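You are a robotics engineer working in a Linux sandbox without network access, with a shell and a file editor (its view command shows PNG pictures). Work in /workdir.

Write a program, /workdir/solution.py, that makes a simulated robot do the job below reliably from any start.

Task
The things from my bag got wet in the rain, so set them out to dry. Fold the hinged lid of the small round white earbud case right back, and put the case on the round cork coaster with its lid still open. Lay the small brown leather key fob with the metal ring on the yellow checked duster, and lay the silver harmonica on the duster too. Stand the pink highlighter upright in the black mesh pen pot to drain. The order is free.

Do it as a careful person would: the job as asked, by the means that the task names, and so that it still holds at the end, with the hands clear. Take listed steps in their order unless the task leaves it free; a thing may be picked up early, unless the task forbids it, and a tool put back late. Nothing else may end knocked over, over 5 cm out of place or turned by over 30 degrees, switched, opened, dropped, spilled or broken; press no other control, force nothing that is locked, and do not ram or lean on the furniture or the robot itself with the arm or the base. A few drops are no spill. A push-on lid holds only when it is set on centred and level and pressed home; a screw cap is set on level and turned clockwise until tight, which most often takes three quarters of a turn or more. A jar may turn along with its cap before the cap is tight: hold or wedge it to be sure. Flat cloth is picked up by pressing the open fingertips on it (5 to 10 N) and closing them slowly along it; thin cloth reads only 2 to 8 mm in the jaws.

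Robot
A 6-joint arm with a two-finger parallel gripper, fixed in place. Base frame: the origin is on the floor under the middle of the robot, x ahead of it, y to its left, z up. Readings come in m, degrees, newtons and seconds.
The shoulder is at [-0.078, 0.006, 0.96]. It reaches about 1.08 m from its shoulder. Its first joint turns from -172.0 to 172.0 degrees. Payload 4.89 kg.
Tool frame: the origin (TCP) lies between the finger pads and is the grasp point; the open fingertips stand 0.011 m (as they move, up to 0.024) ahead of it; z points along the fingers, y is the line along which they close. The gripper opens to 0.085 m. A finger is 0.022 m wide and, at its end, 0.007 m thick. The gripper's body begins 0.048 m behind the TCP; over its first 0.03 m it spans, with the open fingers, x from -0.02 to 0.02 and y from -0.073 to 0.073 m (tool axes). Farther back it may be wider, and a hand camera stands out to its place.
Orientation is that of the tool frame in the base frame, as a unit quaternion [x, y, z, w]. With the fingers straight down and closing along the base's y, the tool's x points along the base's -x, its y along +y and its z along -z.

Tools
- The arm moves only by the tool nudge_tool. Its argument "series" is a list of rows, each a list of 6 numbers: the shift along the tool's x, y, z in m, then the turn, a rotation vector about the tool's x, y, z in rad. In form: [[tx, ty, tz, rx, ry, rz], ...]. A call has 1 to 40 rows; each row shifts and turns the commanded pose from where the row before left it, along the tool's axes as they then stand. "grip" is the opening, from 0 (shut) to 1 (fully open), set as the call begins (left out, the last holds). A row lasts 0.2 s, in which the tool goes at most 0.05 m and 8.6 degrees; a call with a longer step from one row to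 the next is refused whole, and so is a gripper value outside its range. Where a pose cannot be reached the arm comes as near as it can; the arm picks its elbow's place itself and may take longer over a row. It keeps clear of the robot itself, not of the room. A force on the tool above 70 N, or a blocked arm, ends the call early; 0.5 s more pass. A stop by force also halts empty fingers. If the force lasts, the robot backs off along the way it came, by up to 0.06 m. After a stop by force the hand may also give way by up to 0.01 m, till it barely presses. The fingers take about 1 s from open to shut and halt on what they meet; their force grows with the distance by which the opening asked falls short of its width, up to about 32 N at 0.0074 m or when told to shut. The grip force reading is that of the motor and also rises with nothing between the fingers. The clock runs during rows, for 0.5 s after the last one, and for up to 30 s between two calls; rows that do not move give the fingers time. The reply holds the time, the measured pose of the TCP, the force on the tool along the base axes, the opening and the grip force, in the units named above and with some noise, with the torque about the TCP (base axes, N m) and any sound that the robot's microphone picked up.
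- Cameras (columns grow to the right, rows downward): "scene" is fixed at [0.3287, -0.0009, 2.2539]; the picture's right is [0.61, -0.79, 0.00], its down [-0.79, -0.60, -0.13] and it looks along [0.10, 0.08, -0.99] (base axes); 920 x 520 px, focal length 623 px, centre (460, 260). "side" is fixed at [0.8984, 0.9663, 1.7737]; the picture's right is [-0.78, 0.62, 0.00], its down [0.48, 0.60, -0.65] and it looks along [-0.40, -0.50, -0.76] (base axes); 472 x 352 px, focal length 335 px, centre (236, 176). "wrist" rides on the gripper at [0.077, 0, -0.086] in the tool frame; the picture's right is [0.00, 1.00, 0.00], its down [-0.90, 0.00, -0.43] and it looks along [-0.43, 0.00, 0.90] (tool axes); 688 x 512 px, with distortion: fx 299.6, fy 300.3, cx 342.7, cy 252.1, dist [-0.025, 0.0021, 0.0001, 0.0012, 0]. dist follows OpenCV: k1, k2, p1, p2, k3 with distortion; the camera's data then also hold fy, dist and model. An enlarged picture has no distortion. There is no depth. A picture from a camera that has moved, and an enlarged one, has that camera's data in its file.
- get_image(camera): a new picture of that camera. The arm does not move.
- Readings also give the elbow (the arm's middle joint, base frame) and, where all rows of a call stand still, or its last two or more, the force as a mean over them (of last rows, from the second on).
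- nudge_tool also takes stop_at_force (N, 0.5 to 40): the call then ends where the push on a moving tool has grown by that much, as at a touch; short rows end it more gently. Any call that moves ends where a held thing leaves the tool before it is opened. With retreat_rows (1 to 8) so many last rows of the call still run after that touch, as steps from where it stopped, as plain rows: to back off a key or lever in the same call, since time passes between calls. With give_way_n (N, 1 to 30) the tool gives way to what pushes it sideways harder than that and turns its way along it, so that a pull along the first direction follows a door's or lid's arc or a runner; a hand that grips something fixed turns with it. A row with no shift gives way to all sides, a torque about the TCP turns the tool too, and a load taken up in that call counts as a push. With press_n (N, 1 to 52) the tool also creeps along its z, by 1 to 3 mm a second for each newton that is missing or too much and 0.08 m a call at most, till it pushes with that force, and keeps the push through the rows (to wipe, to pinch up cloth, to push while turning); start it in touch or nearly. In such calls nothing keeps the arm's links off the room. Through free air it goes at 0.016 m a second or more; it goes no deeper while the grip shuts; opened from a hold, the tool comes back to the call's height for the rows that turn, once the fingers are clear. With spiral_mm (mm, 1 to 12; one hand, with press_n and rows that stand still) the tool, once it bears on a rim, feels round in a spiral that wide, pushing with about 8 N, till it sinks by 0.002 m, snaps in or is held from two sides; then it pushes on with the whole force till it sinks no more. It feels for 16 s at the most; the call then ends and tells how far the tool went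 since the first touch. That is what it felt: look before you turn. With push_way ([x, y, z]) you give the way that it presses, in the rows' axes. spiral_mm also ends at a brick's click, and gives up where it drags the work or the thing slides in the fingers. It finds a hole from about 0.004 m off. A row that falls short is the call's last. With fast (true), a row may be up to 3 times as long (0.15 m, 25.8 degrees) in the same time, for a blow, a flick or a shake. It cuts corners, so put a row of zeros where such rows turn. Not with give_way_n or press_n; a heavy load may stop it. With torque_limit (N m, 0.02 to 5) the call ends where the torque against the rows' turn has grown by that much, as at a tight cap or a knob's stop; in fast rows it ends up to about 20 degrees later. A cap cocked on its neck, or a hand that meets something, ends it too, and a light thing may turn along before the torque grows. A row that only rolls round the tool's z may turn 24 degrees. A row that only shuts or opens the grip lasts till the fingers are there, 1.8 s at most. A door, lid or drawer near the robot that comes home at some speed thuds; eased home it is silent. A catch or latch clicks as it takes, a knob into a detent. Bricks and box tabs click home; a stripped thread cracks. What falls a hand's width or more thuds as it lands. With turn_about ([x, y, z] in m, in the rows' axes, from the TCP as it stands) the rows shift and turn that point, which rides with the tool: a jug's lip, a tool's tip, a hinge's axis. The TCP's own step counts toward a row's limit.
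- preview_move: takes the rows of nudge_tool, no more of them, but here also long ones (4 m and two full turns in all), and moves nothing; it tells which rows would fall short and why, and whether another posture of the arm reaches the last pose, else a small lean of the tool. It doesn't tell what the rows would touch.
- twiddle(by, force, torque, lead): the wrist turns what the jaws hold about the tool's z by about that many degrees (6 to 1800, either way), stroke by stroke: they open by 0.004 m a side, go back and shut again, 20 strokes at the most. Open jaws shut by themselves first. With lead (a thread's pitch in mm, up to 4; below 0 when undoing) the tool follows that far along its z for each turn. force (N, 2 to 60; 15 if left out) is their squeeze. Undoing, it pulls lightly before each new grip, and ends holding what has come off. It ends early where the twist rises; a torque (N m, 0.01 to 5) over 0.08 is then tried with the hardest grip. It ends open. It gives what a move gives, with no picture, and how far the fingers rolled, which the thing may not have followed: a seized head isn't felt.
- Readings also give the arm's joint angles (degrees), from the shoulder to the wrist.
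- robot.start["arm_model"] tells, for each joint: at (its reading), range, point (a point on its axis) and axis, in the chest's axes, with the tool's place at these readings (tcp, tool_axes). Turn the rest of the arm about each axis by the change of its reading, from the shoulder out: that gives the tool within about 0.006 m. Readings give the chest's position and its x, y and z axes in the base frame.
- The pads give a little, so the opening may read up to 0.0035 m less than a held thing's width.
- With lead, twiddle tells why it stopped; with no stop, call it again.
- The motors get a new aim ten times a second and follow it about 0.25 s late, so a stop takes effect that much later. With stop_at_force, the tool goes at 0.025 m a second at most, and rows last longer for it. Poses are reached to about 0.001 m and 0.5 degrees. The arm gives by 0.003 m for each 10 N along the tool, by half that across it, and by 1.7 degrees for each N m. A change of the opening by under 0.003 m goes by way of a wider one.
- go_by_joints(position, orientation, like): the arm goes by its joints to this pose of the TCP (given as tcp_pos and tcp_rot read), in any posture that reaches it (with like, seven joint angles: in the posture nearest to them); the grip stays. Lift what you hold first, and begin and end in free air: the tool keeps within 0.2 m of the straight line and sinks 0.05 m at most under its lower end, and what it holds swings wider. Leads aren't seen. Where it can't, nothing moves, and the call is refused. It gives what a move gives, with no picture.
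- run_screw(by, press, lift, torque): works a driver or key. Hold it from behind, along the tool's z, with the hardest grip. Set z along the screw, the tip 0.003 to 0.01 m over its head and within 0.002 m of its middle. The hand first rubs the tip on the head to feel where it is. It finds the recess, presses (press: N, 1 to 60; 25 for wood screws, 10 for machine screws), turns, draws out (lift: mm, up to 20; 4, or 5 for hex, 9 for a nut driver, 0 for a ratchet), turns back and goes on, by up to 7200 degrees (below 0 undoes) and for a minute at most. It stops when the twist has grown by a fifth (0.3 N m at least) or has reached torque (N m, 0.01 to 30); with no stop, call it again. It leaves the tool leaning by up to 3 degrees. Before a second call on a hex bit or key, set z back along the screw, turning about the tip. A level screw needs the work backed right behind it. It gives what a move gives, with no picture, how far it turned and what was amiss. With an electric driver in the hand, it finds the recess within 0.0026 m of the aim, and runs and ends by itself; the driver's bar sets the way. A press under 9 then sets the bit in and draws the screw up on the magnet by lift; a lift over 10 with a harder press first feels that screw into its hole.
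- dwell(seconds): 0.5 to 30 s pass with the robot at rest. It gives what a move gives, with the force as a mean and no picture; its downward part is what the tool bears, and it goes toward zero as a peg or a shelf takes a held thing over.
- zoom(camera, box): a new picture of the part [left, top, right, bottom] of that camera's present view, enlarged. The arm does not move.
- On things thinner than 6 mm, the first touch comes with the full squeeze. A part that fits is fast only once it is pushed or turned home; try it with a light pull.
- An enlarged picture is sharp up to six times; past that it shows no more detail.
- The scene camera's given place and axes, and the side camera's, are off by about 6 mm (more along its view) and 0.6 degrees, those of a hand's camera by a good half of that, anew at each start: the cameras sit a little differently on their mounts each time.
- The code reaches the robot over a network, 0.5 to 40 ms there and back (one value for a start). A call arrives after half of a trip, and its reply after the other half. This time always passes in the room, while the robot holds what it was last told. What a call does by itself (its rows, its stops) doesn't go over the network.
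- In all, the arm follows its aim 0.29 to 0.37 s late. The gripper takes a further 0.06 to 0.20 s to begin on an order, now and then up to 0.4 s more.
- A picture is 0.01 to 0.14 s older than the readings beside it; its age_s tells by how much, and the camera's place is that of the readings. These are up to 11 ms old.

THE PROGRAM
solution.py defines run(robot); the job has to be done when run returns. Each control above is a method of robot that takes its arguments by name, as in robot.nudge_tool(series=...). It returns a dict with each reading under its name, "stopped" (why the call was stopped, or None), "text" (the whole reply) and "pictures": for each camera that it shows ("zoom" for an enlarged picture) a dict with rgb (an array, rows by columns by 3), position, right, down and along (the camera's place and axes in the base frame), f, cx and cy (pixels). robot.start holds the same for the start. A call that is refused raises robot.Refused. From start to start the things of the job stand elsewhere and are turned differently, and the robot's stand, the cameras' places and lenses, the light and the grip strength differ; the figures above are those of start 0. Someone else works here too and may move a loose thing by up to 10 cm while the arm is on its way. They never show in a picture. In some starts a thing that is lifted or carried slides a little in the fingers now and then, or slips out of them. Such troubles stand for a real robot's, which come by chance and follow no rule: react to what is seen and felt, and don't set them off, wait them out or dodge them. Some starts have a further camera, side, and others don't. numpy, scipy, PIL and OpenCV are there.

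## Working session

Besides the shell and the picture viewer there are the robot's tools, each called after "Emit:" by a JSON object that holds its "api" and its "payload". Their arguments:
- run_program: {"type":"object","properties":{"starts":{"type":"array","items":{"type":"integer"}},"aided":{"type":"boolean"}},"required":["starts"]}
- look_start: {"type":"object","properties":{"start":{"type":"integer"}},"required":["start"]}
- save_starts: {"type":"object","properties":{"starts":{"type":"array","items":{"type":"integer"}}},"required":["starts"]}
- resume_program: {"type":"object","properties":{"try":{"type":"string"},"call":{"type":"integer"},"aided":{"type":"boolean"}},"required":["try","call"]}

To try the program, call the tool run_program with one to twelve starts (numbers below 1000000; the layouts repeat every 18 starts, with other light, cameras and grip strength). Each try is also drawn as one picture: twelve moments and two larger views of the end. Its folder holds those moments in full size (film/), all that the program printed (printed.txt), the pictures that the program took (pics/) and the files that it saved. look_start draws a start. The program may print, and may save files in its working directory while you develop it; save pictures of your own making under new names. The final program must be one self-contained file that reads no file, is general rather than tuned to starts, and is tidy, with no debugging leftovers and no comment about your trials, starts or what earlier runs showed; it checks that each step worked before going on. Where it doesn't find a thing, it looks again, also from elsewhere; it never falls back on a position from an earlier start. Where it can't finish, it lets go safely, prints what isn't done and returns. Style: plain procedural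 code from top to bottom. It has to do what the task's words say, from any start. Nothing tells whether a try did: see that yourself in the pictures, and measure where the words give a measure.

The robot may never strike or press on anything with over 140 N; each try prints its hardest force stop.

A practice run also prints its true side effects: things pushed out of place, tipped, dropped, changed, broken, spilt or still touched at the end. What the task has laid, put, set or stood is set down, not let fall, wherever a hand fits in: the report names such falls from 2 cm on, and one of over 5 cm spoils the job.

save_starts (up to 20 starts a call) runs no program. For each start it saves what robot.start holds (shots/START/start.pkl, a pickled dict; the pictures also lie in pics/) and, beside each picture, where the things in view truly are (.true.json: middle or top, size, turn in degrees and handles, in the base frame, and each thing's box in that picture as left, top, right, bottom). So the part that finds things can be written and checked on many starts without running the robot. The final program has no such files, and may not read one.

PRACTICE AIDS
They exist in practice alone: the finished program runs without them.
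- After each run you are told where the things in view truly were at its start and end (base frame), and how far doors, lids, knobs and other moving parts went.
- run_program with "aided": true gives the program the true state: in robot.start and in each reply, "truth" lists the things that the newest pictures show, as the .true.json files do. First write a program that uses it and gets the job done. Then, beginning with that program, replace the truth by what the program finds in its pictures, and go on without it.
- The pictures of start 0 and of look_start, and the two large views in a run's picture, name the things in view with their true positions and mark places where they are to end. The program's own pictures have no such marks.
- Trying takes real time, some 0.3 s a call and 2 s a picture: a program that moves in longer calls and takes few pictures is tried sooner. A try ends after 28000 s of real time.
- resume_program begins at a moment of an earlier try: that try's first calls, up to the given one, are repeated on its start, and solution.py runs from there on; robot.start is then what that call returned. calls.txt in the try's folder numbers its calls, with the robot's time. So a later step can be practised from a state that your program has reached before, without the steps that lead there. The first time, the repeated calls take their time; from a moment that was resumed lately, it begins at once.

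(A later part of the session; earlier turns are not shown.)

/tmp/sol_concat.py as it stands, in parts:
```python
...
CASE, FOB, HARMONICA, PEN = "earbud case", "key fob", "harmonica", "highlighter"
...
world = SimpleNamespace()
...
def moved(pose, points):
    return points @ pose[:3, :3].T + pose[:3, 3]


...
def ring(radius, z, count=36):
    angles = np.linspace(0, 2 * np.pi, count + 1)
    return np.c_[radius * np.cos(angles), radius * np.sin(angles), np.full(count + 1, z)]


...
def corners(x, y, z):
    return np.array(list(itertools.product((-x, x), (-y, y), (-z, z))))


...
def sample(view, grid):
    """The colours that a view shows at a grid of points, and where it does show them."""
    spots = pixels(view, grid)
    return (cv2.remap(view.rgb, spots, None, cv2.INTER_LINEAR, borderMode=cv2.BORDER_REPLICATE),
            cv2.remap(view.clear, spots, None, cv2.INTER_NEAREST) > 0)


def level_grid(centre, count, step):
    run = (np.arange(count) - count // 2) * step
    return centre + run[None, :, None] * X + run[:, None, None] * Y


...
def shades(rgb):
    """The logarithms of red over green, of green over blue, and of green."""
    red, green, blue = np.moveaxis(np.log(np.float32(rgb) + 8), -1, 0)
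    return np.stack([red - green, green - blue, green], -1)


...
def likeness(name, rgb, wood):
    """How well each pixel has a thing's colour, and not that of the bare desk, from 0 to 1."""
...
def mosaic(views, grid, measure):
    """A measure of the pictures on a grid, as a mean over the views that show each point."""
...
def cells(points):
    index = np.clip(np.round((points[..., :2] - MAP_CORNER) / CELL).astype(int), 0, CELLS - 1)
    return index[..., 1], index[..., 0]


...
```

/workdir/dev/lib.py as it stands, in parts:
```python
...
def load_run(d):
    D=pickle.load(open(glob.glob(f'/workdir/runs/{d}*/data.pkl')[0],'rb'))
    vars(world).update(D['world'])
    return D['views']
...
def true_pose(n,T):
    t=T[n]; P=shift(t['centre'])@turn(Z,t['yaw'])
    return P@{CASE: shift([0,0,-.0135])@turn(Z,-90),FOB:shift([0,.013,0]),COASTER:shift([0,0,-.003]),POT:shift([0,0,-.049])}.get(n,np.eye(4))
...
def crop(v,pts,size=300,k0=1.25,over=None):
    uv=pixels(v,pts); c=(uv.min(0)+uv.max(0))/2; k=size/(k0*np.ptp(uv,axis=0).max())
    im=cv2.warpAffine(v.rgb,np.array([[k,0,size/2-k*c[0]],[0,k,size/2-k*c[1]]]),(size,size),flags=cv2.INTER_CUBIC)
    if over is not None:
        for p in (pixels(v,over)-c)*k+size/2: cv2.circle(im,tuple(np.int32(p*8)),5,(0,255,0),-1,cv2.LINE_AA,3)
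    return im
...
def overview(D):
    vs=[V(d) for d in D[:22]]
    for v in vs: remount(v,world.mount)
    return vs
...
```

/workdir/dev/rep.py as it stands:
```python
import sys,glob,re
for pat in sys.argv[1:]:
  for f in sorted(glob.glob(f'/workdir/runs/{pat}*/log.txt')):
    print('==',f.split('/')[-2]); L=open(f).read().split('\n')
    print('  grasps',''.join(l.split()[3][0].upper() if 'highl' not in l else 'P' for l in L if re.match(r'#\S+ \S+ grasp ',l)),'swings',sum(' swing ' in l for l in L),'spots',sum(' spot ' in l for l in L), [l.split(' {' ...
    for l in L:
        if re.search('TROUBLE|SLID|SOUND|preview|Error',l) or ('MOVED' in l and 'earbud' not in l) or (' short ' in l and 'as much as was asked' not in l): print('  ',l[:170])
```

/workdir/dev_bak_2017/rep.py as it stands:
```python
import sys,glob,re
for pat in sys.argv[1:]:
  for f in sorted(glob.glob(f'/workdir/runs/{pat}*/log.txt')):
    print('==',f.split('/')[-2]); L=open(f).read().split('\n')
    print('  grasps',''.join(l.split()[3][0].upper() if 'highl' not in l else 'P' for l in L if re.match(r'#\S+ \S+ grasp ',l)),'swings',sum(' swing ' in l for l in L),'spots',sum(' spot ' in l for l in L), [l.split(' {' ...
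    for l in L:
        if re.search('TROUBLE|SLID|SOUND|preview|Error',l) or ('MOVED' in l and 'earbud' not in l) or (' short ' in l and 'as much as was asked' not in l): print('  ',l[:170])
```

Emit:
{"api": "run_program", "payload": {"starts": [57,43,44,48,49,50,51,53], "aided": true}}

```text
start 57: the program ran to its end; ended at 609 s after 448 calls; force stops 0; side effects: none; picture: runs/021_start57/film.png
truly, at the start (base frame, m): earbud case lid middle [0.201, 0.732, 0.796], turned to 29.7 degrees (shut 0.0, open 105.0); earbud case middle [0.197, 0.737, 0.767], turned -143.0 degrees; coaster middle [0.48, 0.508, 0.753], turned -91.0 degrees; key fob middle [0.343, 0.94, 0.756], turned 90.0 degrees; duster middle [0.499, 0.275, 0.751], its own corners [[0.388, 0.155, 0.751], [0.603, 0.16, 0.753], [0.601, 0.379, 0.753], [0.386, 0.375, 0.752]], 100% lying open; harmonica middle [0.767, 0.532, 0.76], turned -80.0 degrees; highlighter middle [0.49, 0.583, 0.758], turned 179.0 degrees; pen pot middle [0.623, 0.655, 0.799], turned 146.0 degrees; main fader middle [0.678, 0.288, 0.802], slid to 0.0 (shut 0.0, open 0.06); computer fader middle [0.678, 0.35, 0.802], slid to 0.0 (shut 0.0, open 0.06); aa battery middle [0.652, 0.2, 0.757], turned 70.0 degrees
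truly, at the end (base frame, m): earbud case lid middle [0.492, 0.489, 0.799], turned to 105.0 degrees (shut 0.0, open 105.0); earbud case middle [0.476, 0.515, 0.77], turned -149.0 degrees; coaster middle [0.481, 0.509, 0.753], turned -91.0 degrees; key fob middle [0.472, 0.271, 0.754], turned 88.0 degrees; duster middle [0.501, 0.275, 0.751], its own corners [[0.389, 0.157, 0.751], [0.604, 0.159, 0.753], [0.605, 0.378, 0.753], [0.39, 0.377, 0.752]], 100% lying open; harmonica middle [0.539, 0.274, 0.761], turned -89.0 degrees; highlighter middle [0.624, 0.656, 0.815], turned 125.0 degrees; pen pot middle [0.623, 0.655, 0.799], turned 146.0 degrees; microphone fader middle [0.678, 0.438, 0.802], slid to 0.0 (shut 0.0, open 0.06); keyboard fader middle [0.678, 0.394, 0.802], slid to 0.0 (shut 0.0, open 0.06); computer fader middle [0.678, 0.35, 0.802], slid to 0.0 (shut 0.0, open 0.06); microphone gain knob middle [0.792, 0.438, 0.803], turned to -135.0 degrees (shut -135.0, open 135.0); main fader middle [0.678, 0.288, 0.802], slid to 0.0 (shut 0.0, open 0.06); keyboard gain knob middle [0.792, 0.394, 0.803], turned to -135.0 degrees (shut -135.0, open 135.0); memory stick middle [0.724, 0.675, 0.754], turned 20.0 degrees; computer gain knob middle [0.792, 0.35, 0.803], turned to -135.0 degrees (shut -135.0, open 135.0)
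truly, parts that move: earbud case lid turns from 0 (shut) to 105 (open) degrees: 29.7 at the start, 28.9 to 105 on the way, 105 at the end; main fader slides from 0 (shut) to 60 (open) mm: 0 at the start, 0 to 0 on the way, 0 at the end; computer fader slides from 0 (shut) to 60 (open) mm: 0 at the start, 0 to 0 on the way, 0 at the end; E5 piano key turns from 0 (shut) to 3 (open) degrees: -0 at the start, -0 to -0 on the way, -0 at the end; F5 piano key turns from 0 (shut) to 3 (open) degrees: -0 at the start, -0 to -0 on the way, -0 at the end; D5 piano key turns from 0 (shut) to 3 (open) degrees: -0 at the start, -0 to -0 on the way, -0 at the end; C5 piano key turns from 0 (shut) to 3 (open) degrees: -0 at the start, -0 to -0 on the way, -0 at the end; G5 piano key turns from 0 (shut) to 3 (open) degrees: -0 at the start, -0 to -0 on the way, -0 at the end

start 43: the program ran to its end; ended at 593 s after 448 calls; force stops 0; side effects: none; picture: runs/021_start43/film.png
truly, at the start (base frame, m): earbud case lid middle [0.332, 0.757, 0.796], turned to 29.7 degrees (shut 0.0, open 105.0); earbud case middle [0.326, 0.756, 0.767], turned -84.0 degrees; coaster middle [0.471, 0.402, 0.753], turned 98.0 degrees; key fob middle [0.498, 0.831, 0.756], turned -47.0 degrees; duster middle [0.449, 0.225, 0.751], its own corners [[0.338, 0.105, 0.751], [0.553, 0.11, 0.753], [0.551, 0.329, 0.753], [0.336, 0.325, 0.752]], 100% lying open; harmonica middle [0.541, 0.542, 0.76], turned 52.0 degrees; highlighter middle [0.452, 0.595, 0.758], turned -109.0 degrees; pen pot middle [0.683, 0.511, 0.799], turned -74.0 degrees; main fader middle [0.628, 0.238, 0.802], slid to 0.0 (shut 0.0, open 0.06); computer fader middle [0.628, 0.3, 0.802], slid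 to 0.0 (shut 0.0, open 0.06); aa battery middle [0.602, 0.15, 0.757], turned 70.0 degrees; keyboard fader middle [0.628, 0.344, 0.802], slid to 0.0 (shut 0.0, open 0.06); aa battery middle [0.633, 0.138, 0.757], turned 95.0 degrees; microphone fader middle [0.628, 0.388, 0.802], slid to 0.0 (shut 0.0, open 0.06); right charger spring middle [0.645, 0.03, 0.771], slid to -0.0 (shut 0.0, open 0.004); crumpled paper middle [0.606, -0.013, 0.769], turned 0.0 degrees
truly, at the end (base frame, m): earbud case lid middle [0.494, 0.407, 0.799], turned to 105.0 degrees (shut 0.0, open 105.0); earbud case middle [0.464, 0.399, 0.77], turned -75.0 degrees; coaster middle [0.471, 0.403, 0.753], turned 97.0 degrees; key fob middle [0.458, 0.199, 0.754], turned -165.0 degrees; duster middle [0.449, 0.225, 0.751], its own corners [[0.338, 0.105, 0.751], [0.553, 0.11, 0.753], [0.551, 0.329, 0.753], [0.336, 0.325, 0.752]], 100% lying open; harmonica middle [0.445, 0.266, 0.761], turned 0.0 degrees; highlighter middle [0.681, 0.511, 0.815], turned -56.0 degrees; pen pot middle [0.683, 0.511, 0.799], turned -73.0 degrees; microphone fader middle [0.628, 0.388, 0.802], slid to 0.0 (shut 0.0, open 0.06); keyboard fader middle [0.628, 0.344, 0.802], slid to 0.0 (shut 0.0, open 0.06); computer fader middle [0.628, 0.3, 0.802], slid to 0.0 (shut 0.0, open 0.06); main fader middle [0.628, 0.238, 0.802], slid to 0.0 (shut 0.0, open 0.06); microphone gain knob middle [0.742, 0.388, 0.803], turned to -135.0 degrees (shut -135.0, open 135.0); keyboard gain knob middle [0.742, 0.344, 0.803], turned to -135.0 degrees (shut -135.0, open 135.0); computer gain knob middle [0.742, 0.3, 0.803], turned to -135.0 degrees (shut -135.0, open 135.0); mixer middle [0.72, 0.31, 0.772], turned -90.0 degrees
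truly, parts that move: earbud case lid turns from 0 (shut) to 105 (open) degrees: 29.7 at the start, 29.1 to 105 on the way, 105 at the end; main fader slides from 0 (shut) to 60 (open) mm: 0 at the start, 0 to 0 on the way, 0 at the end; computer fader slides from 0 (shut) to 60 (open) mm: 0 at the start, 0 to 0 on the way, 0 at the end; keyboard fader slides from 0 (shut) to 60 (open) mm: 0 at the start, 0 to 0 on the way, 0 at the end; microphone fader slides from 0 (shut) to 60 (open) mm: 0 at the start, 0 to 0 on the way, 0 at the end; right charger spring slides from 0 (shut) to 4 (open) mm: -0 at the start, -0 to -0 on the way, -0 at the end; G5 piano key turns from 0 (shut) to 3 (open) degrees: -0 at the start, -0 to -0 on the way, -0 at the end; F5 piano key turns from 0 (shut) to 3 (open) degrees: -0 at the start, -0 to -0 on the way, -0 at the end

start 44: the program ran to its end; ended at 2458 s after 1662 calls; force stops 0; side effects: none; picture: runs/021_start44/film.png
truly, at the start (base frame, m): earbud case lid middle [0.283, 0.933, 0.796], turned to 29.7 degrees (shut 0.0, open 105.0); earbud case middle [0.281, 0.927, 0.767], turned -23.0 degrees; coaster middle [0.417, 0.523, 0.753], turned 61.0 degrees; key fob middle [0.495, 0.905, 0.756], turned -89.0 degrees; duster middle [0.449, 0.275, 0.751], its own corners [[0.338, 0.155, 0.751], [0.553, 0.16, 0.753], [0.551, 0.379, 0.753], [0.336, 0.375, 0.752]], 100% lying open; harmonica middle [0.574, 0.631, 0.76], turned -9.0 degrees; highlighter middle [0.412, 0.629, 0.758], turned -3.0 degrees; pen pot middle [0.54, 0.5, 0.799], turned 0.0 degrees; computer fader middle [0.628, 0.35, 0.802], slid to 0.0 (shut 0.0, open 0.06); keyboard fader middle [0.628, 0.394, 0.802], slid to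 0.0 (shut 0.0, open 0.06)
truly, at the end (base frame, m): earbud case lid middle [0.422, 0.492, 0.79], turned to -0.0 degrees (shut 0.0, open 105.0); earbud case middle [0.422, 0.492, 0.77], turned 48.0 degrees; coaster middle [0.418, 0.525, 0.753], turned 62.0 degrees; key fob middle [0.453, 0.249, 0.754], turned 171.0 degrees; duster middle [0.449, 0.275, 0.751], its own corners [[0.338, 0.155, 0.751], [0.553, 0.159, 0.753], [0.552, 0.379, 0.753], [0.337, 0.376, 0.752]], 100% lying open; harmonica middle [0.449, 0.316, 0.761], turned 1.0 degrees; highlighter middle [0.541, 0.501, 0.815], turned 20.0 degrees; pen pot middle [0.54, 0.5, 0.799], turned 0.0 degrees; microphone fader middle [0.628, 0.438, 0.802], slid to 0.0 (shut 0.0, open 0.06); keyboard fader middle [0.628, 0.394, 0.802], slid to 0.0 (shut 0.0, open 0.06); computer fader middle [0.628, 0.35, 0.802], slid to 0.0 (shut 0.0, open 0.06); main fader middle [0.628, 0.288, 0.802], slid to 0.0 (shut 0.0, open 0.06); microphone gain knob middle [0.742, 0.438, 0.803], turned to -135.0 degrees (shut -135.0, open 135.0); keyboard gain knob middle [0.742, 0.394, 0.803], turned to -135.0 degrees (shut -135.0, open 135.0); computer gain knob middle [0.742, 0.35, 0.803], turned to -135.0 degrees (shut -135.0, open 135.0); mixer middle [0.72, 0.36, 0.772], turned -90.0 degrees
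truly, parts that move: earbud case lid turns from 0 (shut) to 105 (open) degrees: 29.7 at the start, -0 to 29.7 on the way, -0 at the end; computer fader slides from 0 (shut) to 60 (open) mm: 0 at the start, 0 to 0 on the way, 0 at the end; keyboard fader slides from 0 (shut) to 60 (open) mm: 0 at the start, 0 to 0 on the way, 0 at the end; right arrow key slides from 0 (shut) to 4 (open) mm: -0 at the start, -0 to -0 on the way, -0 at the end; F5 piano key turns from 0 (shut) to 3 (open) degrees: -0 at the start, -0 to -0 on the way, -0 at the end; G5 piano key turns from 0 (shut) to 3 (open) degrees: -0 at the start, -0 to -0 on the way, -0 at the end; A5 piano key turns from 0 (shut) to 3 (open) degrees: -0 at the start, -0 to -0 on the way, -0 at the end; E5 piano key turns from 0 (shut) to 3 (open) degrees: -0 at the start, -0 to -0 on the way, -0 at the end
Not done: earbud case: it is not set in its place

start 48: the program ran to its end; ended at 725 s after 498 calls; force stops 0; side effects: none; picture: runs/021_start48/film.png
truly, at the start (base frame, m): earbud case lid middle [0.282, 0.784, 0.796], turned to 29.7 degrees (shut 0.0, open 105.0); earbud case middle [0.283, 0.79, 0.767], turned 169.0 degrees; coaster middle [0.407, 0.464, 0.753], turned 168.0 degrees; key fob middle [0.389, 0.747, 0.756], turned 26.0 degrees; duster middle [0.499, 0.275, 0.751], its own corners [[0.388, 0.155, 0.751], [0.603, 0.16, 0.753], [0.601, 0.379, 0.753], [0.386, 0.375, 0.752]], 100% lying open; harmonica middle [0.608, 0.646, 0.76], turned 132.0 degrees; highlighter middle [0.486, 0.584, 0.758], turned -177.0 degrees; pen pot middle [0.657, 0.534, 0.799], turned -69.0 degrees; main fader middle [0.678, 0.288, 0.802], slid to 0.0 (shut 0.0, open 0.06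); computer fader middle [0.678, 0.35, 0.802], slid to 0.0 (shut 0.0, open 0.06); keyboard fader middle [0.678, 0.394, 0.802], slid to 0.0 (shut 0.0, open 0.06); aa battery middle [0.652, 0.2, 0.757], turned 70.0 degrees; microphone fader middle [0.678, 0.438, 0.802], slid to 0.0 (shut 0.0, open 0.06); aa battery middle [0.683, 0.188, 0.757], turned 95.0 degrees; left charger spring middle [0.695, 0.12, 0.771], slid to -0.0 (shut 0.0, open 0.004); computer gain knob middle [0.792, 0.35, 0.803], turned to -135.0 degrees (shut -135.0, open 135.0)
truly, at the end (base frame, m): earbud case lid middle [0.413, 0.487, 0.799], turned to 105.0 degrees (shut 0.0, open 105.0); earbud case middle [0.406, 0.457, 0.77], turned -14.0 degrees; coaster middle [0.408, 0.465, 0.753], turned 168.0 degrees; key fob middle [0.453, 0.249, 0.754], turned -61.0 degrees; duster middle [0.499, 0.275, 0.751], its own corners [[0.388, 0.155, 0.751], [0.604, 0.16, 0.753], [0.601, 0.379, 0.753], [0.386, 0.375, 0.752]], 100% lying open; harmonica middle [0.541, 0.283, 0.761], turned 91.0 degrees; highlighter middle [0.659, 0.534, 0.815], turned 49.0 degrees; pen pot middle [0.657, 0.534, 0.799], turned -69.0 degrees; microphone fader middle [0.678, 0.438, 0.802], slid to 0.0 (shut 0.0, open 0.06); keyboard fader middle [0.678, 0.394, 0.802], slid to 0.0 (shut 0.0, open 0.06); computer fader middle [0.678, 0.35, 0.802], slid to 0.0 (shut 0.0, open 0.06); main fader middle [0.678, 0.288, 0.802], slid to 0.0 (shut 0.0, open 0.06); microphone gain knob middle [0.792, 0.438, 0.803], turned to -135.0 degrees (shut -135.0, open 135.0); keyboard gain knob middle [0.792, 0.394, 0.803], turned to -135.0 degrees (shut -135.0, open 135.0); mixer middle [0.77, 0.36, 0.772], turned -90.0 degrees; computer gain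 knob middle [0.792, 0.35, 0.803], turned to -135.0 degrees (shut -135.0, open 135.0)
truly, parts that move: earbud case lid turns from 0 (shut) to 105 (open) degrees: 29.7 at the start, 18.4 to 105 on the way, 105 at the end; main fader slides from 0 (shut) to 60 (open) mm: 0 at the start, 0 to 0 on the way, 0 at the end; computer fader slides from 0 (shut) to 60 (open) mm: 0 at the start, 0 to 0 on the way, 0 at the end; keyboard fader slides from 0 (shut) to 60 (open) mm: 0 at the start, 0 to 0 on the way, 0 at the end; microphone fader slides from 0 (shut) to 60 (open) mm: 0 at the start, 0 to 0 on the way, 0 at the end; left charger spring slides from 0 (shut) to 4 (open) mm: -0 at the start, -0 to -0 on the way, -0 at the end; computer gain knob turns from -135 (shut) to 135 (open) degrees: -135 at the start, -135 to -135 on the way, -135 at the end; right arrow key slides from 0 (shut) to 4 (open) mm: -0 at the start, -0 to -0 on the way, -0 at the end

start 49: the program ran to its end; ended at 596 s after 448 calls; force stops 0; side effects: none; picture: runs/021_start49/film.png
truly, at the start (base frame, m): earbud case lid middle [0.257, 0.807, 0.796], turned to 29.7 degrees (shut 0.0, open 105.0); earbud case middle [0.254, 0.802, 0.767], turned -31.0 degrees; coaster middle [0.422, 0.575, 0.753], turned -90.0 degrees; key fob middle [0.456, 0.811, 0.756], turned -51.0 degrees; duster middle [0.449, 0.325, 0.751], its own corners [[0.338, 0.205, 0.751], [0.553, 0.21, 0.753], [0.551, 0.429, 0.753], [0.336, 0.425, 0.752]], 100% lying open; harmonica middle [0.589, 0.71, 0.76], turned -62.0 degrees; highlighter middle [0.47, 0.674, 0.758], turned -1.0 degrees; pen pot middle [0.598, 0.593, 0.799], turned 178.0 degrees
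truly, at the end (base frame, m): earbud case lid middle [0.428, 0.598, 0.799], turned to 105.0 degrees (shut 0.0, open 105.0); earbud case middle [0.419, 0.569, 0.77], turned -16.0 degrees; coaster middle [0.422, 0.575, 0.753], turned -90.0 degrees; key fob middle [0.395, 0.339, 0.754], turned -105.0 degrees; duster middle [0.449, 0.325, 0.751], its own corners [[0.338, 0.205, 0.751], [0.553, 0.21, 0.753], [0.551, 0.429, 0.753], [0.336, 0.425, 0.752]], 100% lying open; harmonica middle [0.489, 0.325, 0.761], turned -90.0 degrees; highlighter middle [0.597, 0.592, 0.815], turned 130.0 degrees; pen pot middle [0.598, 0.593, 0.799], turned 178.0 degrees; microphone fader middle [0.628, 0.488, 0.802], slid to 0.0 (shut 0.0, open 0.06); keyboard fader middle [0.628, 0.444, 0.802], slid to 0.0 (shut 0.0, open 0.06); computer fader middle [0.628, 0.4, 0.802], slid to 0.0 (shut 0.0, open 0.06); microphone gain knob middle [0.742, 0.488, 0.803], turned to -135.0 degrees (shut -135.0, open 135.0); main fader middle [0.628, 0.338, 0.802], slid to 0.0 (shut 0.0, open 0.06); keyboard gain knob middle [0.742, 0.444, 0.803], turned to -135.0 degrees (shut -135.0, open 135.0); memory stick middle [0.674, 0.725, 0.754], turned 20.0 degrees; computer gain knob middle [0.742, 0.4, 0.803], turned to -135.0 degrees (shut -135.0, open 135.0)
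truly, parts that move: earbud case lid turns from 0 (shut) to 105 (open) degrees: 29.7 at the start, 29 to 105 on the way, 105 at the end; right arrow key slides from 0 (shut) to 4 (open) mm: -0 at the start, -0 to -0 on the way, -0 at the end; down arrow key slides from 0 (shut) to 4 (open) mm: -0 at the start, -0 to -0 on the way, -0 at the end; up arrow key slides from 0 (shut) to 4 (open) mm: -0 at the start, -0 to -0 on the way, -0 at the end; PgDn key slides from 0 (shut) to 4 (open) mm: -0 at the start, -0 to -0 on the way, -0 at the end; microphone fader slides from 0 (shut) to 60 (open) mm: 0 at the start, 0 to 0 on the way, 0 at the end; keyboard fader slides from 0 (shut) to 60 (open) mm: 0 at the start, 0 to 0 on the way, 0 at the end; computer fader slides from 0 (shut) to 60 (open) mm: 0 at the start, 0 to 0 on the way, 0 at the end

start 50: the program crashed; ended at 2919 s after 2500 calls; force stops 0; side effects: none; picture: runs/021_start50/film.png
truly, at the start (base frame, m): earbud case lid middle [0.304, 0.805, 0.796], turned to 29.7 degrees (shut 0.0, open 105.0); earbud case middle [0.303, 0.811, 0.767], turned -168.0 degrees; coaster middle [0.43, 0.539, 0.753], turned -135.0 degrees; key fob middle [0.366, 0.874, 0.756], turned 2.0 degrees; duster middle [0.499, 0.325, 0.751], its own corners [[0.388, 0.205, 0.751], [0.603, 0.21, 0.753], [0.601, 0.429, 0.753], [0.386, 0.425, 0.752]], 100% lying open; harmonica middle [0.714, 0.577, 0.76], turned 168.0 degrees; highlighter middle [0.429, 0.644, 0.758], turned -180.0 degrees; pen pot middle [0.617, 0.683, 0.799], turned -145.0 degrees
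truly, at the end (base frame, m): earbud case lid middle [0.442, 0.518, 0.799], turned to 105.0 degrees (shut 0.0, open 105.0); earbud case middle [0.427, 0.545, 0.77], turned -151.0 degrees; coaster middle [0.431, 0.539, 0.753], turned -135.0 degrees; key fob middle [0.366, 0.874, 0.756], turned 2.0 degrees; duster middle [0.499, 0.325, 0.751], its own corners [[0.388, 0.205, 0.751], [0.603, 0.21, 0.753], [0.601, 0.429, 0.753], [0.386, 0.425, 0.752]], 100% lying open; harmonica middle [0.539, 0.326, 0.761], turned 91.0 degrees; highlighter middle [0.616, 0.687, 0.815], turned 125.0 degrees; pen pot middle [0.617, 0.683, 0.799], turned -145.0 degrees; microphone fader middle [0.678, 0.488, 0.802], slid to 0.0 (shut 0.0, open 0.06); computer mouse middle [0.45, 0.94, 0.772], turned 8.0 degrees; memory stick middle [0.724, 0.725, 0.754], turned 20.0 degrees; right mouse button middle [0.46, 0.963, 0.774], slid to -0.0 (shut 0.0, open 0.001); left mouse button middle [0.434, 0.96, 0.774], slid to -0.0 (shut 0.0, open 0.001); keyboard fader middle [0.678, 0.444, 0.802], slid to 0.0 (shut 0.0, open 0.06); mug middle [0.69, 0.9, 0.797], turned 150.0 degrees; teaspoon middle [0.72, 0.805, 0.757], turned 10.0 degrees
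truly, parts that move: earbud case lid turns from 0 (shut) to 105 (open) degrees: 29.7 at the start, 29 to 105 on the way, 105 at the end; right shift key slides from 0 (shut) to 4 (open) mm: -0 at the start, -0 to -0 on the way, -0 at the end; right arrow key slides from 0 (shut) to 4 (open) mm: -0 at the start, -0 to -0 on the way, -0 at the end; down arrow key slides from 0 (shut) to 4 (open) mm: -0 at the start, -0 to -0 on the way, -0 at the end; up arrow key slides from 0 (shut) to 4 (open) mm: -0 at the start, -0 to -0 on the way, -0 at the end; left arrow key slides from 0 (shut) to 4 (open) mm: -0 at the start, -0 to -0 on the way, -0 at the end; PgDn key slides from 0 (shut) to 4 (open) mm: -0 at the start, -0 to -0 on the way, -0 at the end; PgUp key slides from 0 (shut) to 4 (open) mm: -0 at the start, -0 to -0 on the way, -0 at the end
Traceback (most recent call last):
  File "solution.py", line 1616, in run
    try: _run(_Proxy(robot))
         ~~~~^^^^^^^^^^^^^^^
  File "solution.py", line 1547, in run
    locate(robot, name)
    ~~~~~~^^^^^^^^^^^^^
  File "solution.py", line 1040, in locate
    if look_for(robot, name, spot).fit:
       ~~~~~~~~^^^^^^^^^^^^^^^^^^^
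  File "solution.py", line 1014, in look_for
    seen = scan(robot, name, spot)
  File "solution.py", line 927, in scan
    seen.close.append(hand_view(robot, moved(frame, corners(half, half, 0))))
                      ~~~~~~~~~^^^^^^^^^^^^^^^^^^^^^^^^^^^^^^^^^^^^^^^^^^^^^
  File "solution.py", line 834, in hand_view
    view = as_view(robot.zoom(camera="wrist", box=box)["pictures"]["zoom"])
                   ~~~~~~~~~~^^^^^^^^^^^^^^^^^^^^^^^^^
  File "solution.py", line 1611, in call
    if _t[0] > 2500: raise SystemError("too many calls")
                     ^^^^^^^^^^^^^^^^^^^^^^^^^^^^^^^^^^^
SystemError: too many calls

start 51: the program ran to its end; ended at 1188 s after 966 calls; force stops 0; side effects: none; picture: runs/021_start51/film.png
truly, at the start (base frame, m): earbud case lid middle [0.364, 0.744, 0.796], turned to 29.7 degrees (shut 0.0, open 105.0); earbud case middle [0.37, 0.745, 0.767], turned 96.0 degrees; coaster middle [0.417, 0.649, 0.753], turned 175.0 degrees; key fob middle [0.273, 0.762, 0.756], turned 154.0 degrees; duster middle [0.499, 0.275, 0.751], its own corners [[0.388, 0.155, 0.751], [0.603, 0.16, 0.753], [0.601, 0.379, 0.753], [0.386, 0.375, 0.752]], 100% lying open; harmonica middle [0.733, 0.543, 0.76], turned -45.0 degrees; highlighter middle [0.543, 0.67, 0.758], turned 33.0 degrees; pen pot middle [0.584, 0.55, 0.799], turned -40.0 degrees
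truly, at the end (base frame, m): earbud case lid middle [0.403, 0.669, 0.799], turned to 105.0 degrees (shut 0.0, open 105.0); earbud case middle [0.421, 0.644, 0.77], turned 35.0 degrees; coaster middle [0.417, 0.65, 0.753], turned 176.0 degrees; key fob middle [0.499, 0.245, 0.754], turned 180.0 degrees; duster middle [0.499, 0.275, 0.751], its own corners [[0.388, 0.155, 0.751], [0.603, 0.16, 0.753], [0.601, 0.379, 0.753], [0.386, 0.376, 0.752]], 100% lying open; harmonica middle [0.499, 0.315, 0.761], turned -1.0 degrees; highlighter middle [0.588, 0.551, 0.815], turned 8.0 degrees; pen pot middle [0.586, 0.547, 0.799], turned -37.0 degrees; computer mouse middle [0.45, 0.89, 0.772], turned 8.0 degrees; right mouse button middle [0.46, 0.913, 0.774], slid to -0.0 (shut 0.0, open 0.001); left mouse button middle [0.434, 0.91, 0.774], slid to -0.0 (shut 0.0, open 0.001); microphone fader middle [0.678, 0.438, 0.802], slid to 0.0 (shut 0.0, open 0.06); memory stick middle [0.724, 0.675, 0.754], turned 20.0 degrees; mug middle [0.69, 0.85, 0.797], turned 150.0 degrees; teaspoon middle [0.72, 0.755, 0.757], turned 10.0 degrees; keyboard fader middle [0.678, 0.394, 0.802], slid to 0.0 (shut 0.0, open 0.06)
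truly, parts that move: earbud case lid turns from 0 (shut) to 105 (open) degrees: 29.7 at the start, 28.9 to 105 on the way, 105 at the end; right arrow key slides from 0 (shut) to 4 (open) mm: -0 at the start, -0 to -0 on the way, -0 at the end; down arrow key slides from 0 (shut) to 4 (open) mm: -0 at the start, -0 to -0 on the way, -0 at the end; PgDn key slides from 0 (shut) to 4 (open) mm: -0 at the start, -0 to -0 on the way, -0 at the end; up arrow key slides from 0 (shut) to 4 (open) mm: -0 at the start, -0 to -0 on the way, -0 at the end; PgUp key slides from 0 (shut) to 4 (open) mm: -0 at the start, -0 to -0 on the way, -0 at the end; left arrow key slides from 0 (shut) to 4 (open) mm: -0 at the start, -0 to -0 on the way, -0 at the end; End key slides from 0 (shut) to 4 (open) mm: -0 at the start, -0 to -0 on the way, -0 at the end

start 53: the program ran to its end; ended at 598 s after 448 calls; force stops 0; side effects: none; picture: runs/021_start53/film.png
truly, at the start (base frame, m): earbud case lid middle [0.366, 0.692, 0.796], turned to 29.7 degrees (shut 0.0, open 105.0); earbud case middle [0.363, 0.687, 0.767], turned -27.0 degrees; coaster middle [0.446, 0.504, 0.753], turned -3.0 degrees; key fob middle [0.301, 0.832, 0.756], turned 44.0 degrees; duster middle [0.449, 0.225, 0.751], its own corners [[0.338, 0.105, 0.751], [0.553, 0.11, 0.753], [0.551, 0.329, 0.753], [0.336, 0.325, 0.752]], 100% lying open; harmonica middle [0.431, 0.624, 0.76], turned 170.0 degrees; highlighter middle [0.4, 0.58, 0.758], turned 0.0 degrees; pen pot middle [0.571, 0.586, 0.799], turned 95.0 degrees; right arrow key middle [-0.182, 0.657, 0.777], slid to -0.0 (shut 0.0, open 0.004); down arrow key middle [-0.201, 0.657, 0.777], slid to -0.0 (shut 0.0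, open 0.004); left arrow key middle [-0.22, 0.656, 0.777], slid to -0.0 (shut 0.0, open 0.004); up arrow key middle [-0.202, 0.675, 0.778], slid to -0.0 (shut 0.0, open 0.004); right Ctrl key middle [-0.246, 0.656, 0.777], slid to -0.0 (shut 0.0, open 0.004); PgDn key middle [-0.183, 0.713, 0.781], slid to -0.0 (shut 0.0, open 0.004); End key middle [-0.202, 0.713, 0.781], slid to -0.0 (shut 0.0, open 0.004); right shift key middle [-0.251, 0.675, 0.779], slid to -0.0 (shut 0.0, open 0.004)
truly, at the end (base frame, m): earbud case lid middle [0.43, 0.52, 0.799], turned to 105.0 degrees (shut 0.0, open 105.0); earbud case middle [0.452, 0.498, 0.77], turned 46.0 degrees; coaster middle [0.447, 0.504, 0.753], turned -3.0 degrees; key fob middle [0.466, 0.201, 0.754], turned -150.0 degrees; duster middle [0.449, 0.225, 0.751], its own corners [[0.338, 0.105, 0.751], [0.553, 0.11, 0.753], [0.551, 0.329, 0.753], [0.336, 0.325, 0.752]], 100% lying open; harmonica middle [0.47, 0.26, 0.761], turned 149.0 degrees; highlighter middle [0.571, 0.586, 0.815], turned 132.0 degrees; pen pot middle [0.571, 0.586, 0.799], turned 95.0 degrees; microphone fader middle [0.628, 0.388, 0.802], slid to 0.0 (shut 0.0, open 0.06); keyboard fader middle [0.628, 0.344, 0.802], slid to 0.0 (shut 0.0, open 0.06); computer fader middle [0.628, 0.3, 0.802], slid to 0.0 (shut 0.0, open 0.06); microphone gain knob middle [0.742, 0.388, 0.803], turned to -135.0 degrees (shut -135.0, open 135.0); memory stick middle [0.674, 0.625, 0.754], turned 20.0 degrees; microphone middle [0.82, 0.565, 0.865], turned -90.0 degrees; keyboard gain knob middle [0.742, 0.344, 0.803], turned to -135.0 degrees (shut -135.0, open 135.0); main fader middle [0.628, 0.238, 0.802], slid to 0.0 (shut 0.0, open 0.06)
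truly, parts that move: earbud case lid turns from 0 (shut) to 105 (open) degrees: 29.7 at the start, 29 to 105 on the way, 105 at the end; right arrow key slides from 0 (shut) to 4 (open) mm: -0 at the start, -0 to -0 on the way, -0 at the end; down arrow key slides from 0 (shut) to 4 (open) mm: -0 at the start, -0 to -0 on the way, -0 at the end; left arrow key slides from 0 (shut) to 4 (open) mm: -0 at the start, -0 to -0 on the way, -0 at the end; up arrow key slides from 0 (shut) to 4 (open) mm: -0 at the start, -0 to -0 on the way, -0 at the end; right Ctrl key slides from 0 (shut) to 4 (open) mm: -0 at the start, -0 to -0 on the way, -0 at the end; PgDn key slides from 0 (shut) to 4 (open) mm: -0 at the start, -0 to -0 on the way, -0 at the end; End key slides from 0 (shut) to 4 (open) mm: -0 at the start, -0 to -0 on the way, -0 at the end
```

```bash
cd /workdir/dev; python3 rep.py 021 | cut -c1-150 | awk '/^==/{n=0} n++<12'; grep -hE "fob" ../runs/021_start50/log.txt | head -8 | cut -c1-190
```

```text
== 021_start43
  grasps HKPEE swings 1 spots 18 ['#448 593s cpu 173.7 undone']
   #1 0s preview would fall short: row 13, 14, 15, 16, 17, 18, 19 (row 13: the arm would meet the robot's body; short by 0.005 m and 2.0 degrees; anot
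== 021_start44
  grasps HHKPEEEEEEEEEEEEEEEEEEEEE swings 1 spots 33 ['#1662 2458s cpu 937.1 undone']
   #179 229s MOVED harmonica [0.574, 0.631, 0.76] -9 [0.527, 0.678, 0.76] -9 0 last seen 178 tcp [0.5866,0.6303,0.8484]
   #180 229s TROUBLE harmonica the harmonica is no longer where it was seen
   #324 459s SOUND heard: click
   #324 459s short stopped in row 12: the held thing left the tool; the commanded pose is now the measured one True 0.2634 5.179 [0.7, 0.6, 0.7] ['hea
   #324 459s TROUBLE earbud case the arm was stopped on its way
   #374 560s short stopped in row 12: the held thing left the tool; the commanded pose is now the measured one True 0.1745 105.3 [0.3, 0.2, 1.1] []
   #374 560s TROUBLE earbud case the arm was stopped on its way
   #494 799s sits earbud case 0.8517 tilt 124.8 slide 0.007479 lid 6.091 SLID ERR [0.4,0.9,0.4] -100.3 tilt 0 lid -0.0
   #494 799s TROUBLE earbud case there is no room for the hand at the coaster
   #573 932s sits earbud case 0.8355 tilt 123.9 slide 0.007408 lid 1.402 SLID ERR [0.2,1.3,0.5] 23.2 tilt 0 lid -0.0
== 021_start48
  grasps HKPEEE swings 1 spots 27 ['#498 725s cpu 239.9 undone']
   #283 405s sits earbud case 0.7959 tilt 23.52 slide 0.01759 lid 0 SLID ERR [-0.4,-0.1,-1.7] 1.2 tilt 1 lid 29.4
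== 021_start49
  grasps HKPEE swings 1 spots 21 ['#448 596s cpu 175.3 undone']
== 021_start50
  grasps HHPEE swings 1 spots 125 ['#2501 2919s cpu 810.7 undone']
   #444 528s MOVED harmonica [0.714, 0.577, 0.76] 168 [0.744, 0.624, 0.76] 160 0 last seen 443 tcp [0.6871,0.5803,0.8529]
   #445 528s TROUBLE harmonica the harmonica is no longer where it was seen
== 021_start51
  grasps HKPPPPEEPPP swings 1 spots 26 ['#966 1188s cpu 310.4 undone']
   #247 327s sits highlighter 0.7536 tilt 36.3 slide 0.03426 lid 0 SLID ERR [-0.6,-1.1,-0.4] 0.1 tilt 0
   #247 327s TROUBLE highlighter there is no clear way for the arm
   #306 396s sits highlighter 0.7382 tilt 32.71 slide 0.03721 lid 0 SLID ERR [0.3,-0.6,2.3] -113.1 tilt 90
   #309 400s sits highlighter 0.8033 tilt 32.58 slide 0.037 lid 0 SLID ERR [-32.1,8.3,-15.2] -76.1 tilt 57
   #313 404s TROUBLE highlighter the pen pot is no longer where it was seen
   #369 468s sits highlighter 0.7816 tilt 35.23 slide 0.03362 lid 0 SLID ERR [-1.5,-0.4,0.2] 0.3 tilt 0
   #369 468s TROUBLE highlighter there is no clear way for the arm
   #425 530s sits highlighter 0.7899 tilt 35.88 slide 0.03381 lid 0 SLID ERR [-2.6,-1.2,0.4] 0.2 tilt 0
   #425 530s TROUBLE highlighter there is no clear way for the arm
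   #713 927s SOUND heard: thud
== 021_start53
  grasps HKPEE swings 1 spots 18 ['#448 598s cpu 182.8 undone']
   #283 392s sits earbud case 0.7983 tilt 8.664 slide 0.003365 lid 40.74 SLID ERR [-0.2,-0.5,-1.3] 0.9 tilt 0 lid 29.7
   #291 406s sits earbud case 0.7901 tilt 7.06 slide 0.00232 lid 32.92 SLID ERR [-2.2,1.5,-5.2] 2.6 tilt 9 lid 29.6
== 021_start57
  grasps HKPEE swings 1 spots 18 ['#448 609s cpu 174.1 undone']
   #1 0s preview would fall short: row 12, 13, 14, 15 (row 12: the arm would meet the robot's body; short by 0.005 m and 2.0 degrees; another posture 
#105 125s spot key fob [0.8544,0.6275,0.7526] 0.1149
#105 125s spot key fob [0.8448,0.6787,0.7526] 0.08415
#105 125s spot key fob [0.9024,0.6483,0.7526] 0.07347
#105 125s spot key fob [0.1184,0.8787,0.7526] 0.06956
#117 146s fit key fob [0.8586,0.6268,0.7531] -11.73 lean 0 lid 0 around 0.45 score 0.19 colour 0.79 ERR [493.1,-260.2,-2.9] -13.7 tilt 1
#129 156s fit key fob [0.8852,0.7025,0.7531] -20.32 lean 0 lid 0 around 0.11 score 0.21 colour 0.02 ERR [519.7,-184.5,-2.9] -22.3 tilt 1
#141 167s fit key fob [0.8645,0.625,0.7531] 163 lean 0 lid 0 around 0.57 score 0.17 colour 0.80 ERR [499.0,-262.0,-2.9] 161.0 tilt 1
#153 183s fit key fob [0.1071,0.8794,0.7542] -4.245 lean 0 lid 0 around 0.34 score 0.26 colour 0.52 ERR [-258.5,-7.6,-1.8] -6.2 tilt 1
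```

```bash
cd /workdir/dev && head -3 ../runs/021_start50/log.txt | cut -c1-200; grep -h " desk " ../runs/02[1]*/log.txt ../runs/017*/log.txt | cut -c1-80 | paste -sd' '; cat > t13.py <<'EOF'
exec(open('lib.py').read())
ims=[]
for run in ('021_start50','021_start48','021_start49','021_start51','021_start53','021_start57','021_start43','017_start46'):
    D=load_run(run); vs=overview(D); T=D[21]['truth']; P=true_pose(FOB,T)
    best=min(vs,key=lambda v:np.linalg.norm(v.eye-P[:3,3])+10*(not sample(v,P[None,None,:3,3])[1].all()))
    g=moved(P,level_grid(Z*.003,14,.0013)); ar=moved(P,ring(.05,0)[None])
    sh=np.vstack([shades(sample(v,g)[0])[sample(v,g)[1]] for v in vs])-world.wood
    sa=np.vstack([shades(sample(v,ar)[0])[sample(v,ar)[1]] for v in vs])-world.wood
    print(run,np.median(sh,0),sh.std(0),'around',np.median(sa,0),'like %.2f'%mosaic(vs,g,lambda rgb:likeness(FOB,rgb,world.wood)).mean(), 'h',world.heights[cells(g)].max())
    ims.append(crop(best,P[:3,3]+corners(.07,.07,0),320,1))
cv2.imwrite('/tmp/v.png',np.vstack([np.hstack(ims[:4]),np.hstack(ims[4:])])[...,::-1])
EOF
python3 t13.py
```

```text
#93 93s mount [0.2,0.8,9.0,1.7,1.2,0.8] 22095 0.3498
#93 93s desk 0.7506 [0.1,0.2,5.5]
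#93 93s spot earbud case [0.304,0.8083,0.7526] 0.2244
#94 90s desk 0.75 [0.2,0.3,5.3] #94 92s desk 0.75 [0.1,0.3,5.4] #93 92s desk 0.75 [0.2,0.3,5.3] #94 92s desk 0.75 [0.1,0.3,5.4] #93 93s desk 0.7506 [0.1,0.2,5.5] #93 88s desk 0.75 [0.2,0.3,5.3] #93 87s desk 0.75 [0.2,0.3,5.3] #94 91s desk 0.75 [0.2,0.3,5.4] #94 95s desk 0.75 [0.1,0.2,5.3] #94 92s desk 0.75 [0.1,0.3,5.4] #93 89s desk 0.75 [0.2,0.3,5.3] #93 90s desk 0.75 [0.1,0.3,5.3] #94 93s desk 0.75 [0.1,0.3,5.2]
021_start50 [ 0.1949  0.0934 -0.7273] [0.0332 0.0368 0.1383] around [-0.0115  0.0339 -0.3909] like 0.06 h 0.014994442
021_start48 [ 0.1283  0.0139 -0.7376] [0.0324 0.0326 0.1643] around [-0.0616 -0.0351 -0.384 ] like 0.37 h 0.0034502733
021_start49 [ 0.1042  0.0086 -0.8488] [0.034  0.0318 0.1801] around [-0.0936 -0.0536 -0.5031] like 0.56 h 0.0071627055
021_start51 [ 0.089  -0.0251 -0.8134] [0.0288 0.0316 0.1415] around [-0.1099 -0.0557 -0.3644] like 0.81 h 0.006339378
021_start53 [ 0.04   -0.0162 -0.6743] [0.0294 0.0346 0.1619] around [-0.1476 -0.0567 -0.3704] like 0.85 h 0.0070555364
021_start57 [ 0.0616 -0.0031 -0.6124] [0.0326 0.0324 0.1902] around [-0.1443 -0.0537 -0.1955] like 0.80 h 0.004322854
021_start43 [ 0.08   -0.012  -0.9008] [0.0436 0.0463 0.2965] around [-0.1422 -0.0735 -0.3977] like 0.69 h 0.0065549305
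017_start46 [ 0.0513 -0.0415 -0.7282] [0.0298 0.0279 0.1854] around [-0.1432 -0.0782 -0.4849] like 0.89 h 0.0072094654
```

View /tmp/v.png

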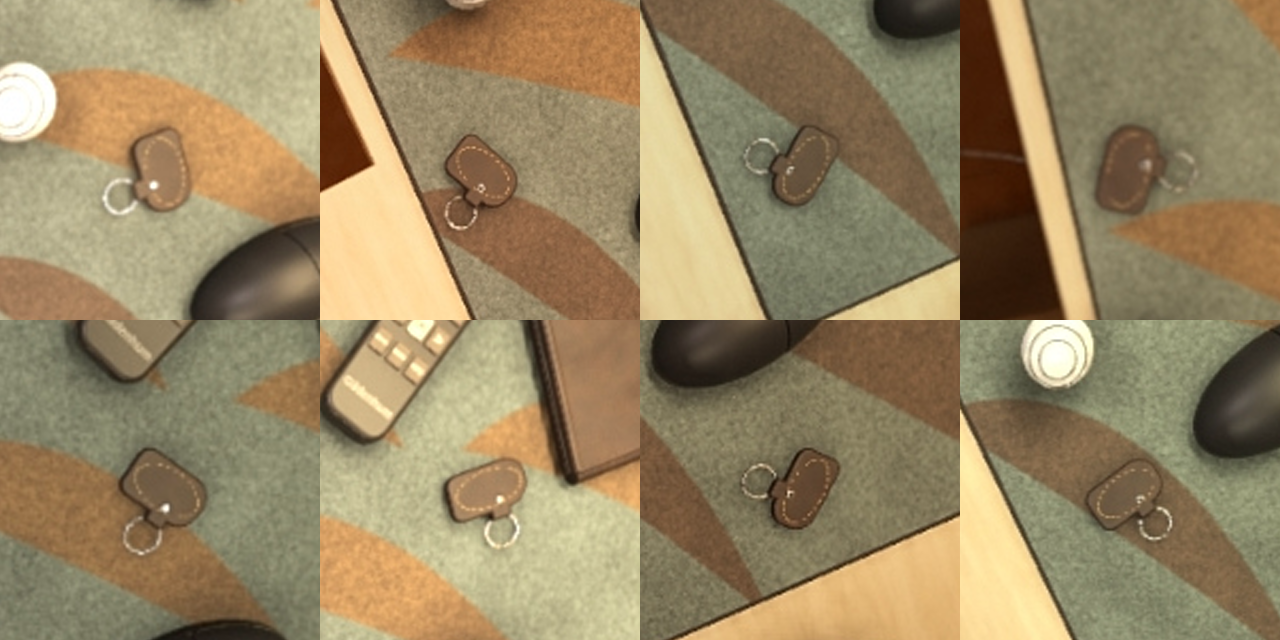

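```bash
cd /workdir/dev && grep -h " mount " ../runs/021*/log.txt | cut -c1-80; cat > t14.py <<'EOF'
exec(open('lib.py').read())
np.set_printoptions(precision=2)
ims=[]
for run in ('021_start50','021_start48','021_start49','021_start53','017_start46'):
    D=load_run(run); vs=overview(D)
    rgb=np.vstack([v.rgb[::4,::4].reshape(-1,3) for v in vs]); s=shades(rgb)
    print(run,world.wood,np.percentile(rgb[:,1],[25,50,60,75,90]),np.percentile(rgb[:,0],[75,90]))
    print('   ',*['%d:%s'%(a,np.median(s[(rgb[:,1]>=a)&(rgb[:,1]<a+15)],0)[:2]) for a in range(165,250,15)])
    if len(ims)<4: ims+=[cv2.resize(vs[k].rgb,(430,320)) for k in (3,14)][:2]
cv2.imwrite('/tmp/v.png',np.vstack([np.hstack(ims[:2]),np.hstack(ims[2:4])])[...,::-1])
EOF
python3 t14.py; cat t4.py
```

```text
#94 90s mount [-2.3,5.6,-5.3,2.4,-1.5,-0.7] 20921 0.328
#94 92s mount [3.3,-3.4,3.3,3.2,-0.6,-0.5] 20915 0.4042
#93 92s mount [-2.4,1.9,-0.5,-5.4,-2.0,0.6] 21827 0.4452
#94 92s mount [0.2,-0.1,-7.8,-4.4,1.7,2.7] 21914 0.4283
#93 93s mount [0.2,0.8,9.0,1.7,1.2,0.8] 22095 0.3498
#93 88s mount [-0.7,2.6,-3.5,0.8,1.7,-0.2] 24564 0.3197
#93 87s mount [-2.3,-2.8,-6.3,-0.9,-2.1,-2.6] 20358 0.4157
#94 91s mount [1.4,-1.7,-9.3,6.7,-4.5,-0.0] 22415 0.4327
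021_start50 [0.05 0.2  5.47] [ 61. 133. 165. 217. 253.] [253. 255.]
    165:[0.19 0.31] 180:[0.2  0.33] 195:[0.19 0.33] 210:[0.14 0.31] 225:[0.08 0.28] 240:[0.02 0.24]
021_start48 [0.18 0.31 5.33] [ 42. 104. 133. 176. 211.] [230. 250.]
    165:[0.26 0.37] 180:[0.23 0.34] 195:[0.19 0.31] 210:[0.13 0.28] 225:[0.08 0.22] 240:[0.05 0.21]
021_start49 [0.09 0.27 5.37] [ 45. 108. 138. 177. 213.] [211. 232.]
    165:[0.15 0.33] 180:[0.13 0.3 ] 195:[0.1  0.28] 210:[0.08 0.26] 225:[0.04 0.22] 240:[0.   0.19]
021_start53 [0.15 0.28 5.35] [ 52. 120. 145. 187. 223.] [226. 254.]
    165:[0.17 0.33] 180:[0.16 0.31] 195:[0.16 0.29] 210:[0.14 0.28] 225:[0.09 0.27] 240:[0.02 0.24]
017_start46 [0.13 0.32 5.31] [ 43. 104. 130. 166. 204.] [199. 231.]
    165:[0.15 0.34] 180:[0.14 0.33] 195:[0.13 0.32] 210:[0.1  0.31] 225:[0.07 0.27] 240:[0.02 0.25]
from lib import *
import lib
for run in sys.argv[1:]:
    D=load_run(run); vs=overview(D); T={}
    for d in D[:31]: T.update(d['truth'])
    world.heights[:]=0; add_to_map(surface_points(stereo_pairs(vs[:10])+stereo_pairs(vs[10:])))
    for n in LOOKS:
        got=[]; lib.log=lambda *a:got.append(a); t0=time.time()
        likely_spots(n,vs)
        print(run,'%12s'%n,' '.join(('*' if np.linalg.norm(g[2][:2]-T[n]['centre'][:2])<.025 else '')+'%.3f'%g[3] for g in got),'r %.2f b %.0f'%(np.linalg.norm((T[n]['centre']-world.base)[:2]),heading(T[n]['centre']-world.base)),'%.0fs'%(time.time()-t0))
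```

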